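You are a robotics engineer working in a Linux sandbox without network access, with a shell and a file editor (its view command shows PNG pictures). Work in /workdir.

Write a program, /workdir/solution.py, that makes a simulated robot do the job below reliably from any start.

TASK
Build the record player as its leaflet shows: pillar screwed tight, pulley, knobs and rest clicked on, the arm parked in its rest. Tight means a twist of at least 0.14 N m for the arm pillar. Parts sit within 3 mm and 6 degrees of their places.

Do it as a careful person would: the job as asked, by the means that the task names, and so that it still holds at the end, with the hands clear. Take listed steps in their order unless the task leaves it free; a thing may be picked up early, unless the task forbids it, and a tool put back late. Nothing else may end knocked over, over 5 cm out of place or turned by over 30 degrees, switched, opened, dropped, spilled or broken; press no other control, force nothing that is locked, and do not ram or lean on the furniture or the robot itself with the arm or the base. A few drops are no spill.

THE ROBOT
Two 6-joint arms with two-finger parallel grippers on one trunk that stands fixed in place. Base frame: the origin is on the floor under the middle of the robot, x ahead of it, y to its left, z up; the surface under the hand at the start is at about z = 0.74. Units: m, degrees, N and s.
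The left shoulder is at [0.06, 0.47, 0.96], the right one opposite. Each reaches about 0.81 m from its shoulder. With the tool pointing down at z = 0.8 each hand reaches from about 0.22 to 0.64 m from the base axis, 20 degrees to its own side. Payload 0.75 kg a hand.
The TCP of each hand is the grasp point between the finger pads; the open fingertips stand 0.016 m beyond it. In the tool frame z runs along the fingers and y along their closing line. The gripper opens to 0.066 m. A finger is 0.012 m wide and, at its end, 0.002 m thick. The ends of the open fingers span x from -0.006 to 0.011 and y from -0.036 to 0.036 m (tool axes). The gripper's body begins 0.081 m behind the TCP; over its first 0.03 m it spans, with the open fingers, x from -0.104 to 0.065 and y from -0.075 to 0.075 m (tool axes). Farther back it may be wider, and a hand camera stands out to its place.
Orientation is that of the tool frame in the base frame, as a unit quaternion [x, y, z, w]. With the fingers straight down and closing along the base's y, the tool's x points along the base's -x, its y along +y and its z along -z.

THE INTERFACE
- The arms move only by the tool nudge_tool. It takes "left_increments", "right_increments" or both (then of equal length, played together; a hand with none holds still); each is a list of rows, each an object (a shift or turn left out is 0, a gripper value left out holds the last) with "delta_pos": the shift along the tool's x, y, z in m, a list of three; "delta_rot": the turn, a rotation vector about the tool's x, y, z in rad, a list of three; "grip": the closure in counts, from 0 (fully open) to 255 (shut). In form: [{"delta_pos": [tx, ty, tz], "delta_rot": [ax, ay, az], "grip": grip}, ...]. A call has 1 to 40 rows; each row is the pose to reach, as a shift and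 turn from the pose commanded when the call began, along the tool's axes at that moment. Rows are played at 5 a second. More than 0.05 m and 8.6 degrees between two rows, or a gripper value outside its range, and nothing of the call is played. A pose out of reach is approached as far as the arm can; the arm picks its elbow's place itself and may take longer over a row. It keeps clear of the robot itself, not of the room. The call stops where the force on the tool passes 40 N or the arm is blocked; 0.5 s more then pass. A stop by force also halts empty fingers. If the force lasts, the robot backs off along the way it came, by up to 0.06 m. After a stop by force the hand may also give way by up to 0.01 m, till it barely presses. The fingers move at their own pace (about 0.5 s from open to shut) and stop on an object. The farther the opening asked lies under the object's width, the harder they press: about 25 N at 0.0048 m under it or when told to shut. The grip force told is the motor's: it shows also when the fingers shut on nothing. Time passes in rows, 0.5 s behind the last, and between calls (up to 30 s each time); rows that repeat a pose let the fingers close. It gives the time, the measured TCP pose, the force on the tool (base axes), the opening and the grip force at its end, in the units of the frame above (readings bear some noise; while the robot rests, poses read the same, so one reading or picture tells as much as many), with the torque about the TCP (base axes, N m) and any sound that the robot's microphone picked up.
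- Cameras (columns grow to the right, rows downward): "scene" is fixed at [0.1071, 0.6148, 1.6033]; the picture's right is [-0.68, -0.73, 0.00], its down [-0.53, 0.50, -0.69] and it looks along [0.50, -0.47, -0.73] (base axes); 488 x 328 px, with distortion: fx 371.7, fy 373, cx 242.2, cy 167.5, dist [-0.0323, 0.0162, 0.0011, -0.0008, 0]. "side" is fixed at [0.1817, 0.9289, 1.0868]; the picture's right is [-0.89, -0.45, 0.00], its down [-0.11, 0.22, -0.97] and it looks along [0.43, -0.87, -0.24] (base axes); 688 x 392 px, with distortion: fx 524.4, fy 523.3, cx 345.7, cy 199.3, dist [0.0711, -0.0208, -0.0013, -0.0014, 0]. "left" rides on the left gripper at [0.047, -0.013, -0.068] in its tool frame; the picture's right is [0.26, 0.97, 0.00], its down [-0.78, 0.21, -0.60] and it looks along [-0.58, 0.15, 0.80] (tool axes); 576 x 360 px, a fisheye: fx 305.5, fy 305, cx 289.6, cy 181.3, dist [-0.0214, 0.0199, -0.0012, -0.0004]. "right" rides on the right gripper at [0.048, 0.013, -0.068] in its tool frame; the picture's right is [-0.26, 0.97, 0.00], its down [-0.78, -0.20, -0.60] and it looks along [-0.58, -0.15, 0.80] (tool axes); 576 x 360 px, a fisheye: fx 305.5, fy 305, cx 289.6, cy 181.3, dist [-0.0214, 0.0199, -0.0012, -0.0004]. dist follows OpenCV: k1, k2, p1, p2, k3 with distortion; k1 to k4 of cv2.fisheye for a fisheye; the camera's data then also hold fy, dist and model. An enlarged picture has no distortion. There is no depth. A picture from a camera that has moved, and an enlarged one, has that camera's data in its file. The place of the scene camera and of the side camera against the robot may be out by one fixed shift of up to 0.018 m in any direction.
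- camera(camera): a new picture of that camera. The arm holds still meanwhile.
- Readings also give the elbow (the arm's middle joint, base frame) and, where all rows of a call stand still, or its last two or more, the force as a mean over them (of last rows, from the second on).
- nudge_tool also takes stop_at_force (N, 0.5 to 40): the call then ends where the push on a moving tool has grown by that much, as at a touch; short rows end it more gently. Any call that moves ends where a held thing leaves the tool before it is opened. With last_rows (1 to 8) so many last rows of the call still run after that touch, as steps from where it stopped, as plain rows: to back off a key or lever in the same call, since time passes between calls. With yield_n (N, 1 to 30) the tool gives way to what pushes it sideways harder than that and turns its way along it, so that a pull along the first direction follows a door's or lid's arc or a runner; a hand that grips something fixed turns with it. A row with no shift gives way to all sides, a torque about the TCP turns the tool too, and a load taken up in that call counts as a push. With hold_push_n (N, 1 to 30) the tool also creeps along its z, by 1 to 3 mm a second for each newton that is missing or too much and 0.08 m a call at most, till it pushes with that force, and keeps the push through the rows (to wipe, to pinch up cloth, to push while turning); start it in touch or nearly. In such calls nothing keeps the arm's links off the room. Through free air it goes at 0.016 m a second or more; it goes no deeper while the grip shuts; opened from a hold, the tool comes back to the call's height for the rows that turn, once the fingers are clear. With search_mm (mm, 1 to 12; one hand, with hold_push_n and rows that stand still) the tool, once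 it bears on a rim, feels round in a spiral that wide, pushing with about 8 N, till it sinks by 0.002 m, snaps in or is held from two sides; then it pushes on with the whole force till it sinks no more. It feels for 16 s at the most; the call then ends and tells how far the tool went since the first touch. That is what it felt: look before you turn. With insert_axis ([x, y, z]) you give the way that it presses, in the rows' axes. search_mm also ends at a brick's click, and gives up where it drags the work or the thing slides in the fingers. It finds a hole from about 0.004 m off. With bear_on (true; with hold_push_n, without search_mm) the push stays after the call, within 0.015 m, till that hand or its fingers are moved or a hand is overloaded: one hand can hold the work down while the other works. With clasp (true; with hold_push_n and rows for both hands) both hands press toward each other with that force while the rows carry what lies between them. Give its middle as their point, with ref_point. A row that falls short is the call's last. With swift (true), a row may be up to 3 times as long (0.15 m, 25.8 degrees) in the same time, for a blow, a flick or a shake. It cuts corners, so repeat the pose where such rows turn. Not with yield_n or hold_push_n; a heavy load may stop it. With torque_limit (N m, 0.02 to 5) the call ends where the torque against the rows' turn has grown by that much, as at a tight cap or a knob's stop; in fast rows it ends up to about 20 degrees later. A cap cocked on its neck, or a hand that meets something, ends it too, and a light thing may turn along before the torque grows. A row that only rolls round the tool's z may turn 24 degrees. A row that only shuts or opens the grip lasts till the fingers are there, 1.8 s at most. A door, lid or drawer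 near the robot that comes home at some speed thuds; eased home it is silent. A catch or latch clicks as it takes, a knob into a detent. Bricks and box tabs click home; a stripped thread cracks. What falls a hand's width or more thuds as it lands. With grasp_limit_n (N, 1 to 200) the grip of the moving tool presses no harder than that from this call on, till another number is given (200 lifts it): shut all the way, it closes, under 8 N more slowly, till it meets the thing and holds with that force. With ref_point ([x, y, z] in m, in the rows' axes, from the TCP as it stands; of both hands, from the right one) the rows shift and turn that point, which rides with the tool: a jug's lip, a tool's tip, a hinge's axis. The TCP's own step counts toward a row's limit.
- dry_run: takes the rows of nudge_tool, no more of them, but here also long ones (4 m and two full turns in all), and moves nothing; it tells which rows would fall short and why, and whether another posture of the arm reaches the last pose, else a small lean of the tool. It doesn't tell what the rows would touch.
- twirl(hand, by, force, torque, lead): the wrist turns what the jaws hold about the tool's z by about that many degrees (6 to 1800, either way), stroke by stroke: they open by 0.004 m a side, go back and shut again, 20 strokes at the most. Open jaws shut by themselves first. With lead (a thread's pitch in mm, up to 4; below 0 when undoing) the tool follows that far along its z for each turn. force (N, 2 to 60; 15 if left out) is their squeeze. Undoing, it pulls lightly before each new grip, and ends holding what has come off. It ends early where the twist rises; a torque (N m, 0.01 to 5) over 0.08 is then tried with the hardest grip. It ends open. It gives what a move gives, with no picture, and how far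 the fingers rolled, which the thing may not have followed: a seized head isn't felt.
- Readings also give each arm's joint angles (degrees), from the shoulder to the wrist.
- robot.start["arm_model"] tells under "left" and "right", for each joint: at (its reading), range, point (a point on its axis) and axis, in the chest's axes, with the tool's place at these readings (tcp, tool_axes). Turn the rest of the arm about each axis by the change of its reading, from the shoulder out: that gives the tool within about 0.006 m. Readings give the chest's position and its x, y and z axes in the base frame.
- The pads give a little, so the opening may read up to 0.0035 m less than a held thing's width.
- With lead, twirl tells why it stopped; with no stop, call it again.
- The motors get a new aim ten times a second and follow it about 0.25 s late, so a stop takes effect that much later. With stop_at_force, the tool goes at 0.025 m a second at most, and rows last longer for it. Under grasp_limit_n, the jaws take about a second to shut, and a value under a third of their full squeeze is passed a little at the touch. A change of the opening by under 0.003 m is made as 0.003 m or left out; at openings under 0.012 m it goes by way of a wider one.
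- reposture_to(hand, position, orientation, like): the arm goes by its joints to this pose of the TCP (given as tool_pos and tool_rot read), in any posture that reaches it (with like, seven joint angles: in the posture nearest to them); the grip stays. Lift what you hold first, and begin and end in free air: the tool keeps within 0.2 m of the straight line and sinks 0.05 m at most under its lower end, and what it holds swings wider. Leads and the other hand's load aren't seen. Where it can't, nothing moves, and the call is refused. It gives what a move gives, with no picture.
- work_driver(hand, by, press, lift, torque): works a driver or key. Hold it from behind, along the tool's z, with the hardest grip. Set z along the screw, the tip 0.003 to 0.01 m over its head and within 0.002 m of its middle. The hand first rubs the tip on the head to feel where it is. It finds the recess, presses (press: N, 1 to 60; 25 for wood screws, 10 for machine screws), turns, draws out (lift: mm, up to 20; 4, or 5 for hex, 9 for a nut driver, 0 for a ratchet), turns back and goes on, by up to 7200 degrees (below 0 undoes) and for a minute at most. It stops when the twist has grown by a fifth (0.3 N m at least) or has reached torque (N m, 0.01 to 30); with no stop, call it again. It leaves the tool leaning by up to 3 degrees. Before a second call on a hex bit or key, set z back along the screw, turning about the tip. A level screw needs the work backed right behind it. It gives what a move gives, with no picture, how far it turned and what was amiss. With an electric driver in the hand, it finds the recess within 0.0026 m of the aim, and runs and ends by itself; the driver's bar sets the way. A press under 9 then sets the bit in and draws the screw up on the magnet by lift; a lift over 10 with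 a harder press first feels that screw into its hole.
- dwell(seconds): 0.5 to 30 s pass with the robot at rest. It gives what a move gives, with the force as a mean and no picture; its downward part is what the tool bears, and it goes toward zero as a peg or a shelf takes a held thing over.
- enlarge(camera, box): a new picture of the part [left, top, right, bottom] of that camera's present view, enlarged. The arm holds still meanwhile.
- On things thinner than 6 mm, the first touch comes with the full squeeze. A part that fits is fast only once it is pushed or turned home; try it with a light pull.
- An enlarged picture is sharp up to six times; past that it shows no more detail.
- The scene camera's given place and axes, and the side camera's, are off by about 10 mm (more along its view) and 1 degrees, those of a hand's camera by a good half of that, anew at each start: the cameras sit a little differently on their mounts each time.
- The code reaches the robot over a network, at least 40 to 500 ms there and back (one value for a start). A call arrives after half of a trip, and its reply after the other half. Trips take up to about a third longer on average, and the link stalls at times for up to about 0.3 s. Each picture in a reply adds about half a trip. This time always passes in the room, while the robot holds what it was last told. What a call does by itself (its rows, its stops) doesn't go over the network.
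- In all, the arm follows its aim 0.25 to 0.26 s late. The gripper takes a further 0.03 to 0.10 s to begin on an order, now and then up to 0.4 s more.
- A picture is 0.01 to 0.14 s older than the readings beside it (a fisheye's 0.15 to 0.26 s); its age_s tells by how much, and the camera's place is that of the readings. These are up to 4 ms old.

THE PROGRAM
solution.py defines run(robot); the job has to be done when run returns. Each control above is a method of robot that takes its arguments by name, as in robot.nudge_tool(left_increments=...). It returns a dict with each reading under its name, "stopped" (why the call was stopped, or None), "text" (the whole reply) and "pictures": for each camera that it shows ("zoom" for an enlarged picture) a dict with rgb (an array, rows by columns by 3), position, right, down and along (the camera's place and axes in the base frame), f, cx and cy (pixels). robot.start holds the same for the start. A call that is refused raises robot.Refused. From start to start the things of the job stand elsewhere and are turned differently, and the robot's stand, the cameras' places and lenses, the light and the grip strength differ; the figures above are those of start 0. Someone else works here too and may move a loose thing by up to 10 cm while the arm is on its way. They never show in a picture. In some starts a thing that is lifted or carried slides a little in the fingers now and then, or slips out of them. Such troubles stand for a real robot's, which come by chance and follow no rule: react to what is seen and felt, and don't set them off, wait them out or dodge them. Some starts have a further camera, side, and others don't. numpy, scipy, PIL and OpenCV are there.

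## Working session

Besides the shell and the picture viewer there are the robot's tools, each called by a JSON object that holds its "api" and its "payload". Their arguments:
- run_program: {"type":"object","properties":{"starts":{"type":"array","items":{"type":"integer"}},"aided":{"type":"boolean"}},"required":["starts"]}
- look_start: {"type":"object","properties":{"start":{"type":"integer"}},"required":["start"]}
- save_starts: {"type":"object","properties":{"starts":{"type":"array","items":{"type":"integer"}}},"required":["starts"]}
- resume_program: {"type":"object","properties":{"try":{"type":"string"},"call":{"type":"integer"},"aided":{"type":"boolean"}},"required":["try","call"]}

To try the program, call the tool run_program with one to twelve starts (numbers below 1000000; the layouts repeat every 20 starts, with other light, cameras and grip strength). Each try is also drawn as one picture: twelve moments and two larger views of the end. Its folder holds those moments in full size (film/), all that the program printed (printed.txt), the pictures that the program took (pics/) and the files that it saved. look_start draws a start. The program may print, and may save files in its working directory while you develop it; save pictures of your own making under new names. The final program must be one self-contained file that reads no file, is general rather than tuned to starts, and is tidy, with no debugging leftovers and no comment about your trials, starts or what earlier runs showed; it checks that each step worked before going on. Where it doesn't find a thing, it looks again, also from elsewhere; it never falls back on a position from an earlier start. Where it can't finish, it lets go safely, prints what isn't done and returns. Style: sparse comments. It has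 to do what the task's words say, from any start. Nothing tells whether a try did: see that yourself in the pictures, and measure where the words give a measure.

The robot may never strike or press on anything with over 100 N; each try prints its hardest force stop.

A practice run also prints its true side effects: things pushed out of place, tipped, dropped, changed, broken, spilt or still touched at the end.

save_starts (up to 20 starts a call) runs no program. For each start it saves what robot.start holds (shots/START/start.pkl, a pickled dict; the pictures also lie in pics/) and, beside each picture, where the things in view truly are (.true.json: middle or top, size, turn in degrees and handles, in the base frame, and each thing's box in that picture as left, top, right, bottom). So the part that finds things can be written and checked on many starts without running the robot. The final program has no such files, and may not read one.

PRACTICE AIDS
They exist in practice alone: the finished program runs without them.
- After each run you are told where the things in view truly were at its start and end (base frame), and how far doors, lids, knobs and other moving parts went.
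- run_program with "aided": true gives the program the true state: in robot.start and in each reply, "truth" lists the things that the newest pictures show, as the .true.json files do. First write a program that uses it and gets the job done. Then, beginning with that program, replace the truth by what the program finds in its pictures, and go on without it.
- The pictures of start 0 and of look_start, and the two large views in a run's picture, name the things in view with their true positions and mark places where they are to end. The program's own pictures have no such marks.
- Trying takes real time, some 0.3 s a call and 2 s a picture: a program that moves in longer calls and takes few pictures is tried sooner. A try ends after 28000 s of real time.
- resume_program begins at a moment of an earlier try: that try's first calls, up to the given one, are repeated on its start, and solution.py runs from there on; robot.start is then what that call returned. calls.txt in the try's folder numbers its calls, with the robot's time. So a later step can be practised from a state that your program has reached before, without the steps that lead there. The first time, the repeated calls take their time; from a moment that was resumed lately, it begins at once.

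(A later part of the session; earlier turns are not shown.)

```bash
cd /workdir; cat src/l_haul.py src/c_shapes.py; cat dev/p1.py dev/lab.py | head -120
```

```text
FEET = np.array(list(itertools.product((-0.105, 0.105), (-0.075, 0.075), (0,))))
SEATS = np.array([seat if part.host is None else part.host.seats[0] @ seat for part, seat in STEPS])
WORKPLACES = np.array([[seat[:3, 3], seat[:3, 3] + part.run_up + (part.host is not None) * part.middle] for seat, (part, _) in zip(SEATS, STEPS)])
Handle = collections.namedtuple("Handle", "point width folds step fitted cost")
HANDLES = [Handle(np.array(point) * MM, width * MM, *rest) for point, width, *rest in (
    ((*BEARING, 1), 16.4, 24, 4, False, 0), ((*IDLER_PIN, 2), 6, 24, 1, False, 0.6), ((*KNOB_SHAFTS[0], 0), 6, 24, 2, False, 0.8),
    ((*KNOB_SHAFTS[1], 0), 6, 24, 3, False, 0.8), ((*STUD, 0), 8, 24, 5, False, 0.6), ((*PEG, 0), 5.1, 4, 6, False, 2.5), ((*BEARING, 26), 38.2, 24, 4, True, 0.6))]
Pull = collections.namedtuple("Pull", "gain handle path blockers climbs")


def flat(poses, points):
    """Points as seen in the frame of each of many poses, in plan."""
    return ((points - poses[..., None, :3, 3]) @ poses[..., :3, :3])[..., :2]


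class Hauler(Fitter):
    """Drawing the plinth along, so that the hands reach its places."""

    def done(self, index):
        return any(norm(thing.seat[:3, 3] - SEATS[index, :3, 3]) < 0.012 for thing in self.fitted(STEPS[index][0]))

    @staticmethod
    def slides(start, point):
        """The plinth's poses, each centimetre, when a point of it is pulled in each of many directions."""
        ways = 0.01 * spins(24)[:, :3, 0]
        poses = [np.tile(start, (len(ways), 1, 1))]
        for _ in range(26):
            across = np.cross(EZ, poses[-1][:, :3, :3] @ (point * (1, 1, 0)))
            turned = 1.3 * (across * ways).sum(1) / (0.129 ** 2 + 1.69 * (across ** 2).sum(1))
            pose = poses[-1].copy()
            pose[:, :3, :3] = spin(2, np.degrees(turned)) @ pose[:, :3, :3]
            pose[:, :3, 3] += ways - turned[:, None] * across
            poses.append(pose)
        return np.stack(poses, 1)

    def distances(self, poses, points):
        """How far points of the plinth are from each shoulder, in plan."""
        places = points @ np.swapaxes(poses[..., :3, :3], -1, -2) + poses[..., None, :3, 3]
        return np.array([norm((places - arm.shoulder)[..., :2], axis=-1) for arm in self.arms])

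    def hardship(self, poses, index):
        """A cost for how far out the places for this and the later steps lie."""
        far, cost = np.maximum(*(self.distances(poses, WORKPLACES[:, k]) for k in (0, 1))).min(0), 0
        for k in range(index, len(STEPS)):
            own = np.maximum(0, (far[..., k] - 0.56) / 0.014 if STEPS[k][0] is PILLAR else (far[..., k] - 0.61) / 0.028) ** 2
            cost = cost + (8 * np.sqrt(own + 4) - 16 if k == index else 1.5 * np.sqrt(own + 4) - 3)
        return cost

    def footing(self, poses, handle):
        """Along paths of the plinth: a cost for standing over the board's edge, and whether feet have had to climb it."""
        places = np.vstack([FEET, np.zeros(3)]) @ np.swapaxes(poses[..., :3, :3], -1, -2) + poses[..., None, :3, 3]
        off = (np.abs(apply(inv(self.board), places)[..., :2]) - (0.43, 0.165)).max(-1)
        feet, farthest = off[..., :4], np.maximum.accumulate(off[..., :4], 1)
        climbs = np.maximum.accumulate(((farthest > 0.008) & (feet < np.minimum(0.014, farthest - 0.003))).any(-1), 1)
        lifts = not handle.fitted and unit(FEET[feet[0, 0] > 0.008].sum(0)) @ handle.point > 0.045
        teeters = np.maximum(0, 1 - np.abs(off[..., 4]) / 0.04)
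        return 2.5 * (feet.max(-1) > -0.008) + 3 * teeters + np.where(climbs, 2 if lifts else np.inf, 0), climbs

    def pulls(self, start, index, stuck):
        """The best straight pull by each handle in each direction; gain is what it saves less what it costs."""
        loose = [thing for thing in self.loose() if np.abs(flat(self.plinth, thing.middle[None]) / (0.125, 0.095)).max() > 1]
        edges = [(0.205, y, 0) for y in np.arange(-0.6, 0.6, 0.03)] + [apply(self.board, (x, 0.195, 0)) for x in np.arange(-0.51, -0.08, 0.03)]
        fixed = [apply(self.board, solid.corners[::2]) for solid in BOARD.solids[1:]] + [np.array(edges)]
        obstacles = [(None, points) for points in fixed] + [(thing, apply(thing.pose, thing.part.cloud[::7])) for thing in loose]
        for handle in HANDLES:
            if self.done(handle.step) != handle.fitted:
                continue
            poses, touched = self.slides(start, handle.point), {}
            cost, climbs = self.footing(poses, handle)
            cost += self.hardship(poses, index)
            for thing, points in obstacles:
                gap = norm(np.maximum(np.abs(flat(poses, points)) - (0.125, 0.095), 0), axis=-1).min(-1)
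                hit = touched[thing] = np.maximum.accumulate(gap < np.minimum(gap[:, :1] - 0.002, 0.018), 1)
                crowds = 0 if thing is None else np.maximum(0, 1 - gap / 0.035) * (40 if thing in stuck else 2)
                cost += np.where(hit, np.inf if thing is None or thing in stuck else 5, crowds)
            reach = self.distances(poses, handle.point[None])[..., 0].min(0)
            toll = np.maximum.accumulate(np.maximum(0, (reach - 0.62) / 0.04) ** 2 + np.where(reach > 0.72, np.inf, 0), 1)
            gain = cost[0, 0] - cost - toll - handle.cost - 0.15 * np.arange(poses.shape[1])
            for way, end in enumerate(gain[:, 2:].argmax(1) + 2):
                yield Pull(gain[way, end], handle, poses[way, :end + 1], [thing for thing in loose if touched[thing][way, end]], climbs[way, min(end, 7)])

    def best_pulls(self, index, stuck):
        """Pulls, the best first; where one is not enough, each counts with the best that can follow it."""
        pulls = sorted(self.pulls(self.plinth, index, stuck), key=lambda pull: -pull.gain)[:40]
        if pulls and self.hardship(pulls[0].path[-1] if pulls[0].gain > 0 else self.plinth, index) > 14:
            pulls = [pull._replace(gain=pull.gain + 0.8 * max(0, *(after.gain for after in self.pulls(pull.path[-1], index, stuck))))
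                     for pull in pulls if pull.gain > -12]
        return sorted(pulls, key=lambda pull: -pull.gain)[:12]

    def hold_for(self, handle, path):
        """The move that takes a handle and draws it along a path, with a finger behind it if that can be; or None."""
        grasps = spins(handle.folds)[:, None] @ np.array([g[0] for g in pinches((0, 0, 0), EX, 0, 4)])
        grasps = grasps[grasps[..., 2, 2] < -0.6]
        grasps[:, :3, 3] += handle.point + np.outer(2 * MM - lowest(grasps, finger_cloud(0)), EZ)
        tools, opening = path[[0, -1], None] @ grasps, handle.width + 2 * GAP
        way = unit(apply(path[-1], handle.point) - apply(path[0], handle.point))
        cost = np.array([arm.strain(tools).sum(0) + 0.1 * (arm.joints(tools[0])[0][:, 5] / 90) ** 2 for arm in self.arms])
        cost += 4 * (1 + grasps[:, 2, 2]) + 4 * (1 - (tools[0, :, :3, 1] @ way) ** 2) + self.relief().crowding(frame(None, MM * EZ) @ tools[0], opening)
        i, g = np.unravel_index(cost.argmin(), cost.shape)
        return Move(self.arms[i], grasps[g], opening, grasps[g], handle.width, path[-1], True) if np.isfinite(cost.min()) else None

    def clear(self, thing, path):
        """Put a part down out of the plinth's way."""
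        relief = Relief(self.placed(thing) + [(PLINTH, pose) for pose in path[::-3]])
        move = self.take(thing, lambda: self.plan(thing, self.stages(thing.part, relief, thing.part.lays[:1])[0]))
        self.lay(move.arm, move.end)

    def draw(self, move, pull, path):
        """Draw the plinth along a path by a handle; where feet hang over the board's edge, lift them onto it."""
        arm, point, start = move.arm, pull.handle.point, self.plinth
        found = self.seize(move, self.built().around(point, 0.03), start, point, 0.024, self.relief())
        tools = [shifted(pose @ move.grasp, (found - start)[:3, 3] + 6 * MM * EZ * pull.climbs) for pose in path]
        way, before = unit(tools[-1][:3, 3] - tools[0][:3, 3]), arm.pose
        if pull.climbs:
            arm.bear(tools[0], EZ, 7)
            L('lifted',mm(arm.pose[:3,3]-before[:3,3]),'F',arm['force'],'w',arm['width']) #dbg
        stopped = arm.follow(tools[1:], 4 * way + 7 * EZ if pull.climbs else 8 * way)
        for _ in range(3):
            behind = arm.miss(tools[-1]) * (1, 1, 0)
            if not stopped and norm(behind) > 8 * MM and norm(arm["force"][:2]) < 19:
                stopped = arm.correct(shifted(arm.pose, unit(behind) * min(norm(behind), 0.012)), within=MM)
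        L('drawn',stopped,'asked',mm(tools[-1][:3,3]-before[:3,3]),'got',mm(arm.pose[:3,3]-before[:3,3]),'skew %.0f tilt %.0f'%(np.degrees(np.arccos(abs(before[:3,1]@way))),angle(before[:3,2],-EZ)),'F',arm['force'],'w',arm['width'],self.robot.n) #dbg
        self.place_plinth(shifted(path[-1], -arm.miss(tools[-1]) * (1, 1, 0)))
        if pull.climbs and not stopped:
            arm.bear(shifted(arm.pose, (before[2, 3] - arm.pose[2, 3]) * EZ), -EZ, 0)
        self.release(arm)
        self.find_plinth(arm, 25)
        L('moved',dpose(start,self.plinth)) #dbg
        return apart(start, self.plinth)[0] > 0.25 * apart(start, path[-1])[0]

    def bring_near(self, index, stuck):
        """Move the plinth for as long as that makes the work easier."""
        for least in [3.5] + [1.5] * 9:
            for pull in self.best_pulls(index, stuck):
                path = pull.path[:8]
                move = self.hold_for(pull.handle, path) if pull.gain > least else None
                if move is not None:
                    break
            else:
                return
            L('PULL',index,'gain %.1f'%pull.gain,mm(pull.handle.point),move.arm.side,mm(pull.path[-1][:2,3]-pull.path[0][:2,3]),'%.0f deg'%wrap(heading(pull.path[-1][:3,0])-heading(pull.path[0][:3,0])),[t.part.name for t in pull.blockers],'climbs'*int(pull.climbs)) #dbg
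            if pull.blockers:
                self.clear(pull.blockers[0], pull.path)
            elif not self.draw(move, pull, path):
                raise Trouble("the plinth does not follow")
            checkpoint(self,'drawn') #dbg
ALONG_Y = frame(turn(EX, -90))
MOTOR, IDLER_PIN, BEARING = (-71.0, 20.8), (-71.0, 46.6), (-39.8, 5.0)
KNOB_SHAFTS, STUD, PEG = [(-104.8, -75.8), (30.1, -75.8)], (80.3, 55.0), (80.3, -22.1)


def at(x, y, z=0):
    return frame(None, (x, y, z))


def rim(x, y, pitch):
    s = Shape(pitch)
    s.outline([(-x, y, 0), (x, y, 0), (x, -y, 0), (-x, -y, 0)])
    return s


def plinth_shape():
    s = Shape(0.9).add(rim(122, 92, 2.7), np.eye(4))

    def pin(place, r, foot, top, chamfer):
        s.lathe([(r, foot), (r, top - chamfer), (r - chamfer, top)], "pale", at(*place))

    s.block((-125, 125), (-95, 95), (-39, -1.5), "brown", edges=False)
    s.block((-122, 122), (-92, 92), (-1.5, 0), "cream", edges=False)
    s.lathe([(4.9, 0), (4.9, 1.9)], "black", at(*MOTOR))
    s.lathe([(6, 0), (6, 1.9)], "pale", at(*IDLER_PIN))
    s.lathe([(8.2, 0), (8.2, 3.45), (8.2, 16.3)], "brass", at(*BEARING))
    s.ring(6.3, 16.3, at(*BEARING))
    pin(MOTOR, 2, 1.9, 12.3, 0.7)
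    pin(IDLER_PIN, 3, 1.9, 16.3, 0.8)
    for shaft in KNOB_SHAFTS:
        pin(shaft, 3, 0, 10.6, 0.8)
    pin(STUD, 4, 0, 10.2, 1)
    s.block((-2.55, 2.55), (-2.55, 2.55), (0, 8), "pale", at(*PEG))
    return s


def board_shape():
    """The green board with its holders: a block, a bar, a peg and two rails."""
    s = Shape(1.5)
    s.block((-430, 430), (-165, 165), (-10, 0), "green", edges=False)
    for x, y, a, b, height in ((270, 76, 15, 15, 14), (270, 0, 14, 3.6, 19), (191, -30, 2.6, 2.6, 6), (338, 31, 2, 12, 3), (362, 31, 2, 12, 3)):
        s.block((x - a, x + a), (y - b, y + b), (0, height), "wood")
    return s


def box_shape(x, y, z, paint=None):
    s = Shape()
    s.block(x, y, z, paint, edges=False)
    return s


def bored(s, r, height, top=None):
    s.ring(r, 0, facing=-1)
    s.ring(top or r, height, facing=1)
    return s


def pulley_shape():
    s = Shape(0.8)
    s.lathe([(6.5, 0), (6.92, 0.4), (6.92, 13.6), (6.5, 14)], "brass", rings=(1, 2))
    return bored(s, 3.02, 14)


def idler_shape():
    s = Shape(1.2)
    s.lathe([(17, 0.2), (17.75, 0.9), (17.75, 10.1), (17, 10.8)], "red", rings=(1, 2))
    s.lathe([(13.4, 0), (13.4, 0.2)], "pale", rings=(0,))
    s.lathe([(13.4, 10.8), (13.4, 11)], "pale", rings=(1,))
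    return bored(s, 4.2, 11)


def knob_shape():
    s = Shape(1)
    s.lathe([(11, 0), (11, 10)], "pale")
    s.lathe([(10.95, 10), (10.95, 14.9), (9.45, 16.5)], "brass", rings=(1, 2))
    s.ring(4.2, 0, facing=-1)
    return s


def platter_shape():
    s = Shape(4)
    s.lathe([(75.5, 0), (75.5, 21.2)], "pale")
    s.lathe([(72, 21.2), (72, 22.1)], "brown", rings=(1,))
    s.lathe([(19.1, 22.1), (19.1, 36.9), (16, 40.1)], "pale", pitch=1.5)
    return s


def pillar_shape():
    s = Shape(1)
    s.lathe([(13.5, 0), (13.5, 13.4)], "black")
    s.lathe([(11.05, 13.4), (11.05, 17.9), (11.05, 32)], "black", rings=(1, 2))
    return bored(s, 4.4, 32, 5.4)


def rest_shape():
    s = Shape(1)
    s.block((-6.75, 6.75), (-6.75, 6.75), (0, 8.9), "black")
    s.block((-6.75, 6.75), (-6.75, 6.75), (8.9, 36.8), "black")
    for side in (1, -1):
        s.block((side * 5.6, side * 6.9), (-7.2, 7.2), (36.8, 46), "black", edges=False)
        s.outline([(side * 6.8, y, z) for y, z in ((-7.2, 36.8), (7.2, 36.8), (7.2, 46), (-7.2, 46))])
    s.ring(3.3, 0, facing=-1)
    return s


def tone_arm_shape():
    s = Shape(1.5)
    axis = shifted(ALONG_Y, (0, 0, 9.2))
    s.lathe([(11, 0), (11, 18), (10.2, 18.8)], "pale", rings=(0, 1))
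    s.lathe([(2.8, -12.2), (3.75, -11.2), (3.75, 0)], "pale", rings=(1, 2))
    s.lathe([(4, -106.4), (4, -10)], "pale", axis, (0,))
    s.lathe([(4, 10), (4, 38.6), (3, 39.6)], "pale", axis, (1,))
    s.block((-2.7, 2.7), (-119.4, -106.4), (6.5, 11.9), "black", pitch=1)
    return s


def weight_shape():
    s = Shape(1)
    s.lathe([(11.2, 0), (11.65, 0.4), (11.65, 17.6), (11.2, 18)], "brass", rings=(1, 2))
    return bored(s, 5.4, 18)


def head_shape():
    s = Shape(1)
    s.block((-8.9, 8.9), (-32, 0), (-7.15, 6.35), "red")
    s.block((-7.5, 7.5), (-29.2, -5.4), (-11.6, -7.15), "brass")
    s.outline([(-3.2, 0, -3.2), (3.2, 0, -3.2), (3.2, 0, 3.2), (-3.2, 0, 3.2)])
    for x in (-5, 5):
        s.ring(1.5, 6.75, at(x, -22.6), facing=1)
    return s


def finger_point(side, width, x, z, outer=False):
    return x, side * (width / MM / 2 + (1.75 + 0.425 * (16 - z) if outer else 0.096 * (16 - z))), z


def finger_edges(width):
    s = Shape(1.2)
    for side in (1, -1):
        def p(*where):
            return finger_point(side, width, *where)
        s.line(p(8.6, 16), p(-1.4, 16), pitch=0.8)
        s.line(p(8.6, 16), p(16.2, -24))
        s.line(p(-1.4, 16), p(-19, -34))
        s.line(p(8.6, 16, True), p(15.4, -20, True))
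        s.line(p(2.4, -1.6), p(7, -25.6), pitch=2)
        s.line(p(2.4, -1.6), p(-8.2, -31.6), pitch=2)
    return s


def finger_solids(width):
    """Each finger as its tapering end and its root."""
    solids = []
    for side in (1, -1):
        tip = [finger_point(side, width, x, 16, outer) for x in (8.6, -1.4) for outer in (False, True)]
        knee = [finger_point(side, width, x, -28, outer) for x in (17, -17) for outer in (False, True)]
        root = [(x, side * (width / MM / 2 + y), z) for x, z in ((26, -42), (26, -58), (-27, -56), (20, -81), (-20, -81)) for y in (5, 24)]
        solids += [Solid(np.array(tip + knee) * MM), Solid(np.array(knee + root) * MM)]
    return solids


def finger_cloud(width):
    """Points on the two fingers' ends, close enough together to catch a pin."""
    points = [finger_point(side, width, x, z, outer) for side in (1, -1) for z in (16, 12, 8, 4, 0, -5, -10, -16) for outer in (False, True)
              for x in np.linspace(-1.4 - 0.353 * (16 - z), 8.6 + 0.19 * (16 - z), 4)]
    return np.array(points) * MM


def body_cloud(width):
    """Coarser points on the rest of the hand: finger roots, rail, cameras and wrist."""
    half = width / MM / 2
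    roots = [(x, side * (half + y), z) for side in (1, -1) for z, xs, ys in ((-26, (-16, 0, 16), (4, 19)), (-40, (-21, 2, 25), (5, 23)), (-57, (-27, 0, 26), (7, 24))) for x in xs for y in ys]
    boxes = [((-20, 0, 20), np.linspace(-75, 75, 11), (-81, -105)), ((38, 52, 66), (-25, -12, 0, 12, 25), (-72, -96)),
             ((-104, -85, -66, -45), (-30, -15, 0, 15, 30), (-95,)), ((-104,), (-30, 0, 30), (-115, -135)), ((-35, 0, 35), (-30, 0, 30), (-140, -180, -220))]
    return np.array(roots + [p for box in boxes for p in itertools.product(*box)], float) * MM
exec(open('/workdir/dev/lab.py').read())
NAMES={'motor pulley':PULLEY,'idler wheel':IDLER,'control knob':KNOB,'turntable platter':PLATTER,'arm pillar':PILLAR,'arm rest':REST,'tone arm':TONE_ARM,'balance weight':WEIGHT,'pickup head':HEAD}
class Fake:
    def __init__(s): s.start=pickle.load(open('/workdir/shots/0/start.pkl','rb'))
def seed(b,n):
    b.things=[]; b.board=None
    for t in layout(n):
        if t['name']=='player plinth': b.plinth=frame(turn(EZ,t['yaw']),(*t['centre'][:2],PLATE))
        if t['name']=='green work board': b.board=frame(turn(EZ,t['yaw']),(*t['centre'][:2],BOARD_TOP))
        if t['name'] in NAMES:
            p=NAMES[t['name']]; R=turn(EZ,t['yaw'])@turn(EY if p is TONE_ARM and t['tilt']>45 else EX,t['tilt'])
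            b.things.append(Thing(p,frame(R,t['centre']-R@p.middle)))
    if b.board is None: b.board=frame(turn(EZ,-90),(*([t for t in b.things if t.part is WEIGHT][0].middle[:2]+(-0.03,0.35)),BOARD_TOP))
def bench():
    r=Fake(); R=dict(r.start); return Bench([Arm(r,k,R) for k in('left','right')])
if __name__=='__main__':
    b=bench(); print([(p.name,len(p.grasps)) for p in PARTS]); out=[]
    def L(*a): out.append(' '.join(map(str,a[2:])))
    for n in map(int,sys.argv[1:]):
        seed(b,n); print('---',n)
        for part,seat in STEPS:
            t=[t for t in b.things if t.part is part and t.seat is None][0]; out.clear(); t0=time.process_time()
            try:
                for i in range(5):
                    m=b.plan(t,b.host(part)@seat); t.pose=m.end
                    if m.final: break
            except Trouble as e: out.append(str(e))
            t.pose=b.host(part)@seat; t.seat=inv(b.plinth)@t.pose; print(part.name,'%.0fs'%(time.process_time()-t0),' | '.join(out))
exec(open('/workdir/dev/dv.py').read())
import io,traceback
G=globals()
def truth(robot,r=None):
    o={}
    for t in (r or robot.start).get('truth',[]): o.setdefault(t['name'],[]).append(t)
    return o
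def pack(v):
    d={k:x for k,x in v.__dict__.items() if k not in('_tones','blockers','rgb')}; d['jpg']=cv2.imencode('.png',v.rgb)[1]; return d
def unpack(d):
    v=View.__new__(View); v.__dict__.update(d); v.rgb=cv2.imdecode(d['jpg'],1); v._tones={}; v._paints=None
    v.blockers=[(s,v.tool,0.5*MM) for s in finger_solids(v.width)] if 'tool' in d else []; return v
def layout(i):
    seen={}
    for f in glob.glob(f'/workdir/shots/{i%20}/pics/*.true.json'):
        for t in json.load(open(f))['things']: seen[(t['name'],tuple(t['centre']))]=t
    return list(seen.values())
def start_no():
    try: return int(os.getcwd().split('start')[-1].split('_')[0])
    except Exception: return None
LOG=[None]
def L(*a):
    if LOG[0] is None: LOG[0]=open('log.txt','a')
    print(*a,file=LOG[0],flush=True)
class Spy:
    def __init__(s,robot,n=0): s.robot,s.n,s.start,s.Refused,s.truth,s.t=robot,n,robot.start,robot.Refused,{},0
    def __getattr__(s,name):
        def f(**kw):
            try: r=getattr(s.robot,name)(**kw)
            except s.Refused as e: L('   REFUSED',name,e); raise
            s.n+=1; s.t=r.get('t',s.t); s.last=r
            s.truth.update(truth(None,r))
            opt={k:(len(v) if 'increments' in k else v) for k,v in kw.items()}
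            open('texts.txt','a').write(f'--- {s.n} {name} {opt}\n{r.get("text")}\n')
            return r
        return f
def registry(robot):
    R={k:v for k,v in G.items() if isinstance(v,(type,Part,Shape)) and (not isinstance(v,type) or v.__module__==Part.__module__)}
    R.update({k+'.shape':v.shape for k,v in G.items() if isinstance(v,Part)}); R['robot']=robot; return R
def save(job,path):
    ids={id(v):k for k,v in registry(job.robot).items()}
    class P(pickle.Pickler):
        def persistent_id(s,o): return ids.get(id(o))
    View.__getstate__=lambda v:{**v.__dict__,'_tones':{},'_paints':None}
    P(open(path,'wb'),2).dump(job)
def load(path,robot=None):
    R=registry(robot)
    class U(pickle.Unpickler):
        def persistent_load(s,k): return R[k]
    return U(open(path,'rb')).load()
def checkpoint(job,tag):
    save(job,f'ck_{job.robot.n}.pkl'); L(f'== CK {tag} call {job.robot.n} t {job.robot.t:.0f} cpu {time.process_time():.0f}')
PICS=[]
def show(view,items,text=''):
    k=len(glob.glob('v_*.jpg')); im=draw(view,items,1,f'{k} {text}'); cv2.imwrite('v_%03d.jpg'%k,im[:,:,::-1],[1,88]); return k
def mm(x): return np.round(np.asarray(x)*1000,1)
def dpose(A,B):
    x=offset(A,B); return f'{mm(x[:3])} {np.round(np.degrees(x[3:]),1)}'
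def verdict(b):
    T=b.robot.truth
    if 'player plinth' not in T: return
    p=T['player plinth'][0]; L('TRUTH',{k:[(t['centre'],t['yaw'],t['tilt']) for t in v] for k,v in T.items()})
```

```bash
cd /workdir; cp -r src bak/2150; cat src/e_room.py src/a_geom.py; cat dev/dv.py dev/p2.py dev/sv.py dev/q3.py dev/q4.py
```

```text
TABLE, BOARD_TOP, PLATE = 0.74, 0.75, 0.792
PLINTH, BOARD = plinth_shape(), board_shape()
STAND = box_shape((-100, 200), (-650, 650), (700, 885))
LEAFLET = box_shape((-520, -90), (195, 360), (-10, 260))


class Trouble(Exception):
    """A step did not go as it should."""


class Lost(Trouble):
    """A thing is not where it was."""

    def __init__(self, thing):
        super().__init__(f"the {thing.part.name} is no longer there")
        self.thing = thing


class Stuck(Trouble):
    """No grasp gets a thing to where it belongs."""

    def __init__(self, thing):
        super().__init__(f"there is no way to take the {thing.part.name}")
        self.thing = thing


def ensure(stopped):
    if stopped:
        raise Trouble(stopped)


class Relief:
    """The height of everything on the table, as a map."""
    CELL, LOW, SIZE = 1.0 * MM, np.array([0.05, -0.8]), (950, 1600)

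    def __init__(self, placed):
        self.height = np.full(self.SIZE, TABLE, np.float32)
        for shape, pose in placed:
            for solid in shape.solids:
                self.lay(solid, pose)
        self._grown = {}

    def lay(self, solid, pose):
        corners = apply(pose, solid.corners)
        cells = (corners[:, :2] - self.LOW) / self.CELL
        low, high = (np.clip(c, 0, self.SIZE).astype(int) for c in (cells.min(0), cells.max(0) + 2))
        x, y = (self.LOW[k] + np.arange(low[k], high[k]) * self.CELL for k in (0, 1))
        top, bottom = np.full((len(x), len(y)), 9.0), np.zeros((len(x), len(y)))
        for plane in solid.planes @ inv(pose):
            z = -(plane[0] * x[:, None] + plane[1] * y + plane[3]) / (plane[2] if abs(plane[2]) > 1e-6 else 1e-6)
            if plane[2] > -1e-6:
                top = np.minimum(top, z)
            else:
                bottom = np.maximum(bottom, z)
        patch = self.height[low[0]:high[0], low[1]:high[1]]
        patch[:] = np.maximum(patch, np.where(top >= bottom, top, 0))

    def under(self, points, radius=0.0):
        """The greatest height within a radius of each point."""
        k = 2 * round(radius / self.CELL) + 1
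        if k not in self._grown:
            self._grown[k] = cv2.dilate(self.height, cv2.getStructuringElement(cv2.MORPH_ELLIPSE if k < 12 else cv2.MORPH_RECT, (k, k)))
        cells = np.clip(np.round((np.asarray(points)[..., :2] - self.LOW) / self.CELL).astype(int), 0, np.array(self.SIZE) - 1)
        return self._grown[k][cells[..., 0], cells[..., 1]]

    def clearance(self, poses, cloud, radius=0.0):
        points = cloud @ np.swapaxes(poses[..., :3, :3], -1, -2) + poses[..., None, :3, 3]
        return (points[..., 2] - self.under(points, radius)).min(-1)

    def hides(self, points, eyes):
        """Whether something stands between points just over the ground and eyes."""
        lines = points[..., None, :] + unit(eyes - points)[..., None, :] * np.arange(0.012, 0.12, 0.005)[:, None]
        return (lines[..., 2] < self.under(lines, 3 * MM)).any(-1)

    def meets(self, eye, ray, above):
        """The place on the ground where a line of sight comes down to some height above it."""
        line = eye + ray * np.arange(0.05, 0.8, 0.002)[:, None]
        point = line[np.argmax(line[:, 2] < self.under(line) + above)]
        return np.r_[point[:2], self.under(point)]

    def crowding(self, poses, opening):
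        """A cost for how near the hand comes to anything at these poses; infinite where it would touch."""
        fine, coarse = self.clearance(poses, finger_cloud(opening), 2 * MM), self.clearance(poses, body_cloud(opening), 9 * MM)
        return np.where((fine > MM) & (coarse > 4 * MM), np.maximum(0, 1 - coarse / 0.02) + np.maximum(0, 1 - fine / 0.003), np.inf)


def lowest(poses, cloud):
    return (poses[..., 2, :3] @ cloud.T).min(-1) + poses[..., 2, 3]


def raised(arm, pose, cloud, level):
    """The pose lifted until the cloud is above a level, and drawn in as far as the arm's reach asks."""
    pose = shifted(pose, EZ * max(0, level - lowest(pose, cloud)))
    wrist = pose[:3, 3] - HAND * pose[:3, 2] - arm.shoulder
    out = norm(wrist[:2]) - np.sqrt(0.597 ** 2 - wrist[2] ** 2)
    return shifted(pose, -max(0, out) * unit(wrist * (1, 1, 0)))


def route(arm, goal, cloud, relief, floor):
    """Poses that go up, across and down to a goal, no higher than it takes."""
    for level in np.arange(floor, 0.96, 0.02):
        across = [raised(arm, M, cloud, level) for M in arm.sweep(*(raised(arm, pose, cloud, level) for pose in (arm.pose, goal)))]
        if relief.clearance(np.array(across), cloud, 0.02).min() > 0.022:
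            break
    poses = [arm.pose]
    for pose in across + [goal]:
        if max(np.divide(apart(poses[-1], pose), (0.5 * MM, 0.2))) > 1:
            poses += straight(poses[-1], pose, 0.035, 7.5)
    return poses[1:] or [goal]


def viewpoints(arm, point, distance, tilts=range(-10, 50, 10), yaws=range(-135, 136, 15)):
    """Tool poses that show a point above the fingertips, with the tilt and yaw of each."""
    tilt, yaw = np.array(list(itertools.product(tilts, yaws)), float).T
    mount = arm.mount
    ray = mount[:3, :3] @ unit((0, -0.27, 1))
    poses = np.tile(np.eye(4), (len(tilt), 1, 1))
    poses[:, :3, :3] = spin(2, heading(point - arm.shoulder)) @ spin(1, -tilt) @ spin(2, yaw) @ DOWN
    poses[:, :3, 3] = point - poses[:, :3, :3] @ (mount[:3, 3] + distance * ray)
    return poses, tilt, yaw
import collections
import copy
import itertools

import cv2
import numpy as np
from scipy.optimize import least_squares
from scipy.spatial import ConvexHull
from scipy.spatial.transform import Rotation

MM = 0.001
EX, EY, EZ = np.eye(3)
AXES = np.vstack([np.eye(3), -np.eye(3)])
inv = np.linalg.inv
norm = np.linalg.norm


def unit(v):
    v = np.asarray(v, float)
    return v / (norm(v, axis=-1, keepdims=True) + 1e-12)


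def rot(vec):
    return cv2.Rodrigues(np.asarray(vec, float))[0]


def rotvec(R):
    return Rotation.from_matrix(R).as_rotvec()


def turn(axis, degrees):
    return rot(np.asarray(axis, float) * np.radians(degrees))


def frame(R=None, p=(0, 0, 0)):
    M = np.eye(4)
    if R is not None:
        M[:3, :3] = R
    M[:3, 3] = p
    return M


def apply(M, points):
    return np.asarray(points) @ M[:3, :3].T + M[:3, 3]


def shifted(M, d):
    return frame(M[:3, :3], M[:3, 3] + d)


def about(point, R):
    """The turn R about a point."""
    return frame(R, point - R @ point)


def angle(a, b):
    return np.degrees(np.arccos(np.clip(unit(a) @ unit(b), -1, 1)))


def heading(v):
    return np.degrees(np.arctan2(v[1], v[0]))


def wrap(degrees):
    return (degrees + 180) % 360 - 180


def swing(a, b):
    """The shortest rotation that takes direction a to direction b."""
    return rot(unit(np.cross(a, b)) * np.radians(angle(a, b)))


def apart(A, B):
    """Distance in m and angle in degrees between two poses."""
    c = (np.trace(A[:3, :3].T @ B[:3, :3]) - 1) / 2
    return norm(A[:3, 3] - B[:3, 3]), np.degrees(np.arccos(np.clip(c, -1, 1)))


def step(M, x):
    """Pose M shifted by x[:3] and turned by x[3:], both along its own axes."""
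    return M @ frame(rot(x[3:6]), x[:3])


def offset(A, B):
    """Pose B as a shift and turn from pose A, along A's axes."""
    D = inv(A) @ B
    return np.r_[D[:3, 3], rotvec(D[:3, :3])]
import glob,pickle,json,time,sys,os
for f in sorted(glob.glob('/workdir/src/[a-y]_*.py')): exec(compile(open(f).read(),f,'exec'))
np.set_printoptions(precision=3,suppress=True,linewidth=170)
def shots(run):
    S=pickle.load(open(f'/workdir/runs/{run}/shots.pkl','rb'))
    for s in S:
        s['v']=View(s['p']); h=s['h']; r=s['r']
        if h in('left','right'): s['tool']=frame(Rotation.from_quat(r[h+'_tool_rot']).as_matrix(),r[h+'_tool_pos'])
    return S
def loadview(png):
    p=json.load(open(png[:-4]+'.json')); p['rgb']=cv2.imread(png)[:,:,::-1].copy(); return View(p)
def draw(view,items,scale=1,text=None):
    im=cv2.resize(view.rgb,None,fx=scale,fy=scale,interpolation=cv2.INTER_CUBIC) if scale!=1 else view.rgb.copy()
    im=np.ascontiguousarray(im)
    for (shape,pose),col in zip(items,[(255,0,255),(0,255,255),(255,255,0),(0,0,255)]*9):
        k,P,uv,n=visible_edges(view,shape,pose)
        for u in (uv+0.5)*scale-0.5: cv2.circle(im,tuple(int(x) for x in np.round(u*8)),8,col,-1,cv2.LINE_AA,3)
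    if text: cv2.putText(im,text,(4,16),0,0.5,(255,255,0),1,cv2.LINE_AA)
    return im
def sheet(ims,cols=3,scale=1,out='/workdir/pics/m.png'):
    if scale!=1: ims=[cv2.resize(i,None,fx=scale,fy=scale,interpolation=cv2.INTER_AREA) for i in ims]
    h=max(i.shape[0] for i in ims);w=max(i.shape[1] for i in ims);rows=(len(ims)+cols-1)//cols
    M=np.zeros((rows*h,cols*w,3),np.uint8)
    for k,i in enumerate(ims): M[k//cols*h:k//cols*h+i.shape[0],k%cols*w:k%cols*w+i.shape[1]]=i if i.ndim==3 else i[...,None]
    cv2.imwrite(out,M[:,:,::-1])
def sfit(view,shape,pose,reaches=(40,28,20,14,9,6,4,3,2,2),sig=(0.02,0.1)):
    lam=np.diag([1/sig[0]**2]*3+[1/sig[1]**2]*3)
    for reach in reaches:
        part=[]
        for v in group(view):
            k,P,uv,n=visible_edges(v,shape,pose)
            if len(k): part.append((*find_edges(v,uv,n,reach),edge_jacobian(v,pose,P,uv,n)))
        if not part: return pose,0
        d,w,J=[np.concatenate(x) for x in zip(*part)]; x=np.zeros(6)
        for _ in range(5):
            r=d-J@x; W=w/(1+(r/(reach*0.35))**2)**2/(reach*0.35)**2
            x=np.linalg.solve(J.T@(J*W[:,None])+lam,J.T@(W*d))
        pose=step(pose,x)
    return pose,float(np.mean(w*np.exp(-(d-J@x)**2/2)))
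def group(v): return v if isinstance(v,(list,tuple)) else [v]
def bundle(build,par,free,views,poses,reaches=(6,4,3,3,2,2,2),sig=0.7):
    """joint fit of shape parameters and one pose for each view"""
    par=dict(par); poses=list(poses)
    for reach in reaches:
        shape=build(par); alt=[build({**par,k:par[k]+1e-3}) for k in free]; rows=[]
        for g,M in zip(views,poses):
            part=[]
            for v in group(g):
                k,P,uv,n=visible_edges(v,shape,M)
                if not len(k): continue
                d,w=find_edges(v,uv,n,reach); J=edge_jacobian(v,M,P,uv,n)
                eye=apply(inv(M),v.pose[:3,3])
                Js=np.stack([(J[:,:3]*(a.edges(eye)[0][k]-P)).sum(1)/1e-3 for a in alt],1)
                part.append((J,Js,d,w))
            rows.append([np.concatenate(x) for x in zip(*part)])
        xs=[np.zeros(6) for _ in views]; y=np.zeros(len(free))
        for _ in range(4):
            H=np.eye(len(free))/sig**2; g=np.zeros(len(free)); keep=[]
            for (J,Js,d,w),x in zip(rows,xs):
                r=d-J@x-Js@y; W=w/(1+(r/(reach*0.4))**2)**2/(reach*0.4)**2
                A=inv(J.T@(J*W[:,None])+np.diag([1/0.01**2]*3+[1/0.05**2]*3)); B=J.T@(Js*W[:,None]); a=J.T@(W*d)
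                H+=Js.T@(Js*W[:,None])-B.T@A@B; g+=Js.T@(W*d)-B.T@A@a; keep.append((A,B,a))
            y=np.linalg.solve(H,g); xs=[A@(a-B@y) for A,B,a in keep]
        for k,dy in zip(free,y): par[k]+=dy
        poses=[step(M,x) for M,x in zip(poses,xs)]
    sd=np.sqrt(np.diag(inv(H)))
    print(' '.join(f'{k}={par[k]:.2f}({s:.2f})' for k,s in zip(free,sd)))
    return par,poses

def msfit(view,shape,M0,n=12,sp=0.006,sr=2,seed=0,**kw):
    rng=np.random.default_rng(seed); best=(M0,-1)
    for i in range(n):
        M=M0 if i==0 else step(M0,np.r_[rng.normal(size=3)*sp,np.radians(rng.normal(size=3)*sr)])
        r=sfit(view,shape,M,**kw)
        if r[1]>best[1]: best=r
    return best
exec(open('/workdir/dev/p1.py').read().split("if __name__")[0])
import re
out=[]
def L(*a): out.append(' '.join(map(str,a)))
def checkpoint(*a): pass
class Sim(Builder):
    def draw(s,move,pull,path): s.place_plinth(path[-1]); s.active=move.arm; return True
    def take(s,t,plan): s.cur=t; return plan()
    def lay(s,arm,end): s.cur.pose=end
full='full' in sys.argv
for n in [int(a) for a in sys.argv[1:] if a!='full']:
    b=Sim(Fake()); b.trail=[]; seed(b,n); t0=time.process_time(); txt=[]; p0=b.plinth
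    for i,(part,seat) in enumerate(STEPS):
        out.clear()
        try: b.bring_near(i,[])
        except Trouble as e: out.append('PULL '+str(e))
        P=[o for o in out if o.startswith('PULL')]
        if P: txt.append("<"+" ".join(re.sub(r"\[ *([-0-9]+)\S* +([-0-9]+)[^]]*\]",r"\1,\2",p[12:].split(" ",1)[1]).replace(" deg []","").replace("right","r").replace("left","l")+";" for p in P)+">")
        t=b.spare(part,seat); r=b.distances(b.plinth,WORKPLACES[:,1]).min(0)[i]; k=''
        if full:
            try:
                for j in range(5):
                    m=b.plan(t,(b.host(part)@seat)[None],b.host(part)[:3,:3]@part.run_up); t.pose=m.end; k+=m.arm.side[0]
                    if m.final: break
            except Trouble as e: k+='!!'
        txt.append('%d%s'%(r*100,k))
        t.pose=b.host(part)@seat; t.seat=inv(b.plinth)@t.pose
    print(n,' '.join(txt),'| moved',mm(b.plinth[:2,3]-p0[:2,3]).round(),'rel',mm(apply(inv(b.board),b.plinth[:3,3])[:2]).round(),'%.0fs'%(time.process_time()-t0),flush=True)
exec(open('/workdir/dev/p1.py').read().split("if __name__")[0])
import re
def survey_views(d):
    m=re.search(r'CK surveyed call (\d+)',open(d+'/log.txt').read())
    if not m: return None,None
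    b=load(f'{d}/ck_{m[1]}.pkl',Fake()); views=[]
    T=open(d+'/texts.txt').read().split('--- ')[1:int(m[1])+1]
    sides=[re.search(r"'camera': '(\w+)'",t)[1] for t in T if t.split()[1]=='enlarge']
    for side,f in zip(sides,sorted(glob.glob(d+'/pics/*zoom.png'))):
        v=loadview(f); a=b.arms[side=='right']; s=np.array(a.seats); told=frame(Rotation.from_matrix(s[:,:3,:3]).mean().as_matrix(),s[:,:3,3].mean(0))
        v.arm,v.read,v.width=a,v.told@inv(told),0.066
        if v.focal[0]<450: views.append(a.place(v))
    return b,views
def truths(b,n):
    T=layout(n); c=[np.array(t['centre']) for t in T if t['name']=='player plinth'][0]; sh=(b.plinth[:3,3]-c)*(1,1,0)
    return [(NAMES[t['name']],np.array(t['centre'])+sh) for t in T if t['name'] in NAMES]
exec(open('/workdir/dev/p1.py').read().split("if __name__")[0])
import re
for d in sorted(sum([glob.glob(f'runs/{r}_start*') for r in sys.argv[1:]],[])):
    m=re.search(r'CK surveyed call (\d+)',open(d+'/log.txt').read())
    if not m: continue
    b=load(f'{d}/ck_{m[1]}.pkl',Fake()); n=int(d.split('start')[1]); T=layout(n); o=[]
    c=[np.array(t['centre']) for t in T if t['name']=='player plinth'][0]; sh=(b.plinth[:3,3]-c)*(1,1,0)
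    for t in b.things:
        k=min([x for x in T if NAMES.get(x['name']) is t.part],key=lambda x:norm(t.middle-x['centre']))
        e=norm((t.middle-k['centre']-sh)[:2]); 
        if e>0.012: o.append('%s %.0fmm'%(t.part.name,e*1000))
    print(d[5:],m[1],mm(sh[:2]),o,[p.name for p in b.missing()])
exec(open('/workdir/dev/sv.py').read())
def L(*a): pass
def show(*a): pass
def ring(view,part,pose):
    maps=view.paints(); inside=np.zeros(maps['open'].shape,np.uint8)
    for s in part.shape.solids: cv2.fillConvexPoly(inside,cv2.convexHull(view.project(apply(pose,s.corners)).clip(-999,9999).astype(np.int32)),1)
    px=view.focal[0]/norm(apply(pose,part.middle)-view.pose[:3,3]); d=cv2.distanceTransform(1-inside,cv2.DIST_L2,3)/px
    r=(d>0.003)&(d<0.012); o=max(1,maps['open'][r].sum())
    return [round(maps[k][r].sum()/o,2) for k in ('green','wood','cream')]+[round(o/255/(2*np.pi*0.025*0.009*px*px),1)]
idf=identify
for d in sys.argv[1:]:
    d='runs/'+d; b,views=survey_views(d); T=truths(b,int(d.split('start')[1])); b.things=[]; rows=[]
    def identify(vs,part,place,reach,tries):
        pose,s=idf(vs,part,place,reach,tries); mid=apply(pose,part.middle)
        true=[p for p,c in T if norm((c-mid)[:2])<0.025]
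        if s>0.55 and (part in true or not true): rows.append(('TRUE ' if true else 'false',part.name,round(float(s),2),mm(mid[:2]).round(),'off %.2f'%b.off_board(mid),[list(map(float,ring(v,part,pose))) for v in vs]))
        return pose,s
    b.recognise(views); print(d,len(views))
    for r in rows:
        if r[0]=='false' or r[2]<0.72 or min(x[0] for x in r[5])<0.6: print('  ',*r)
```

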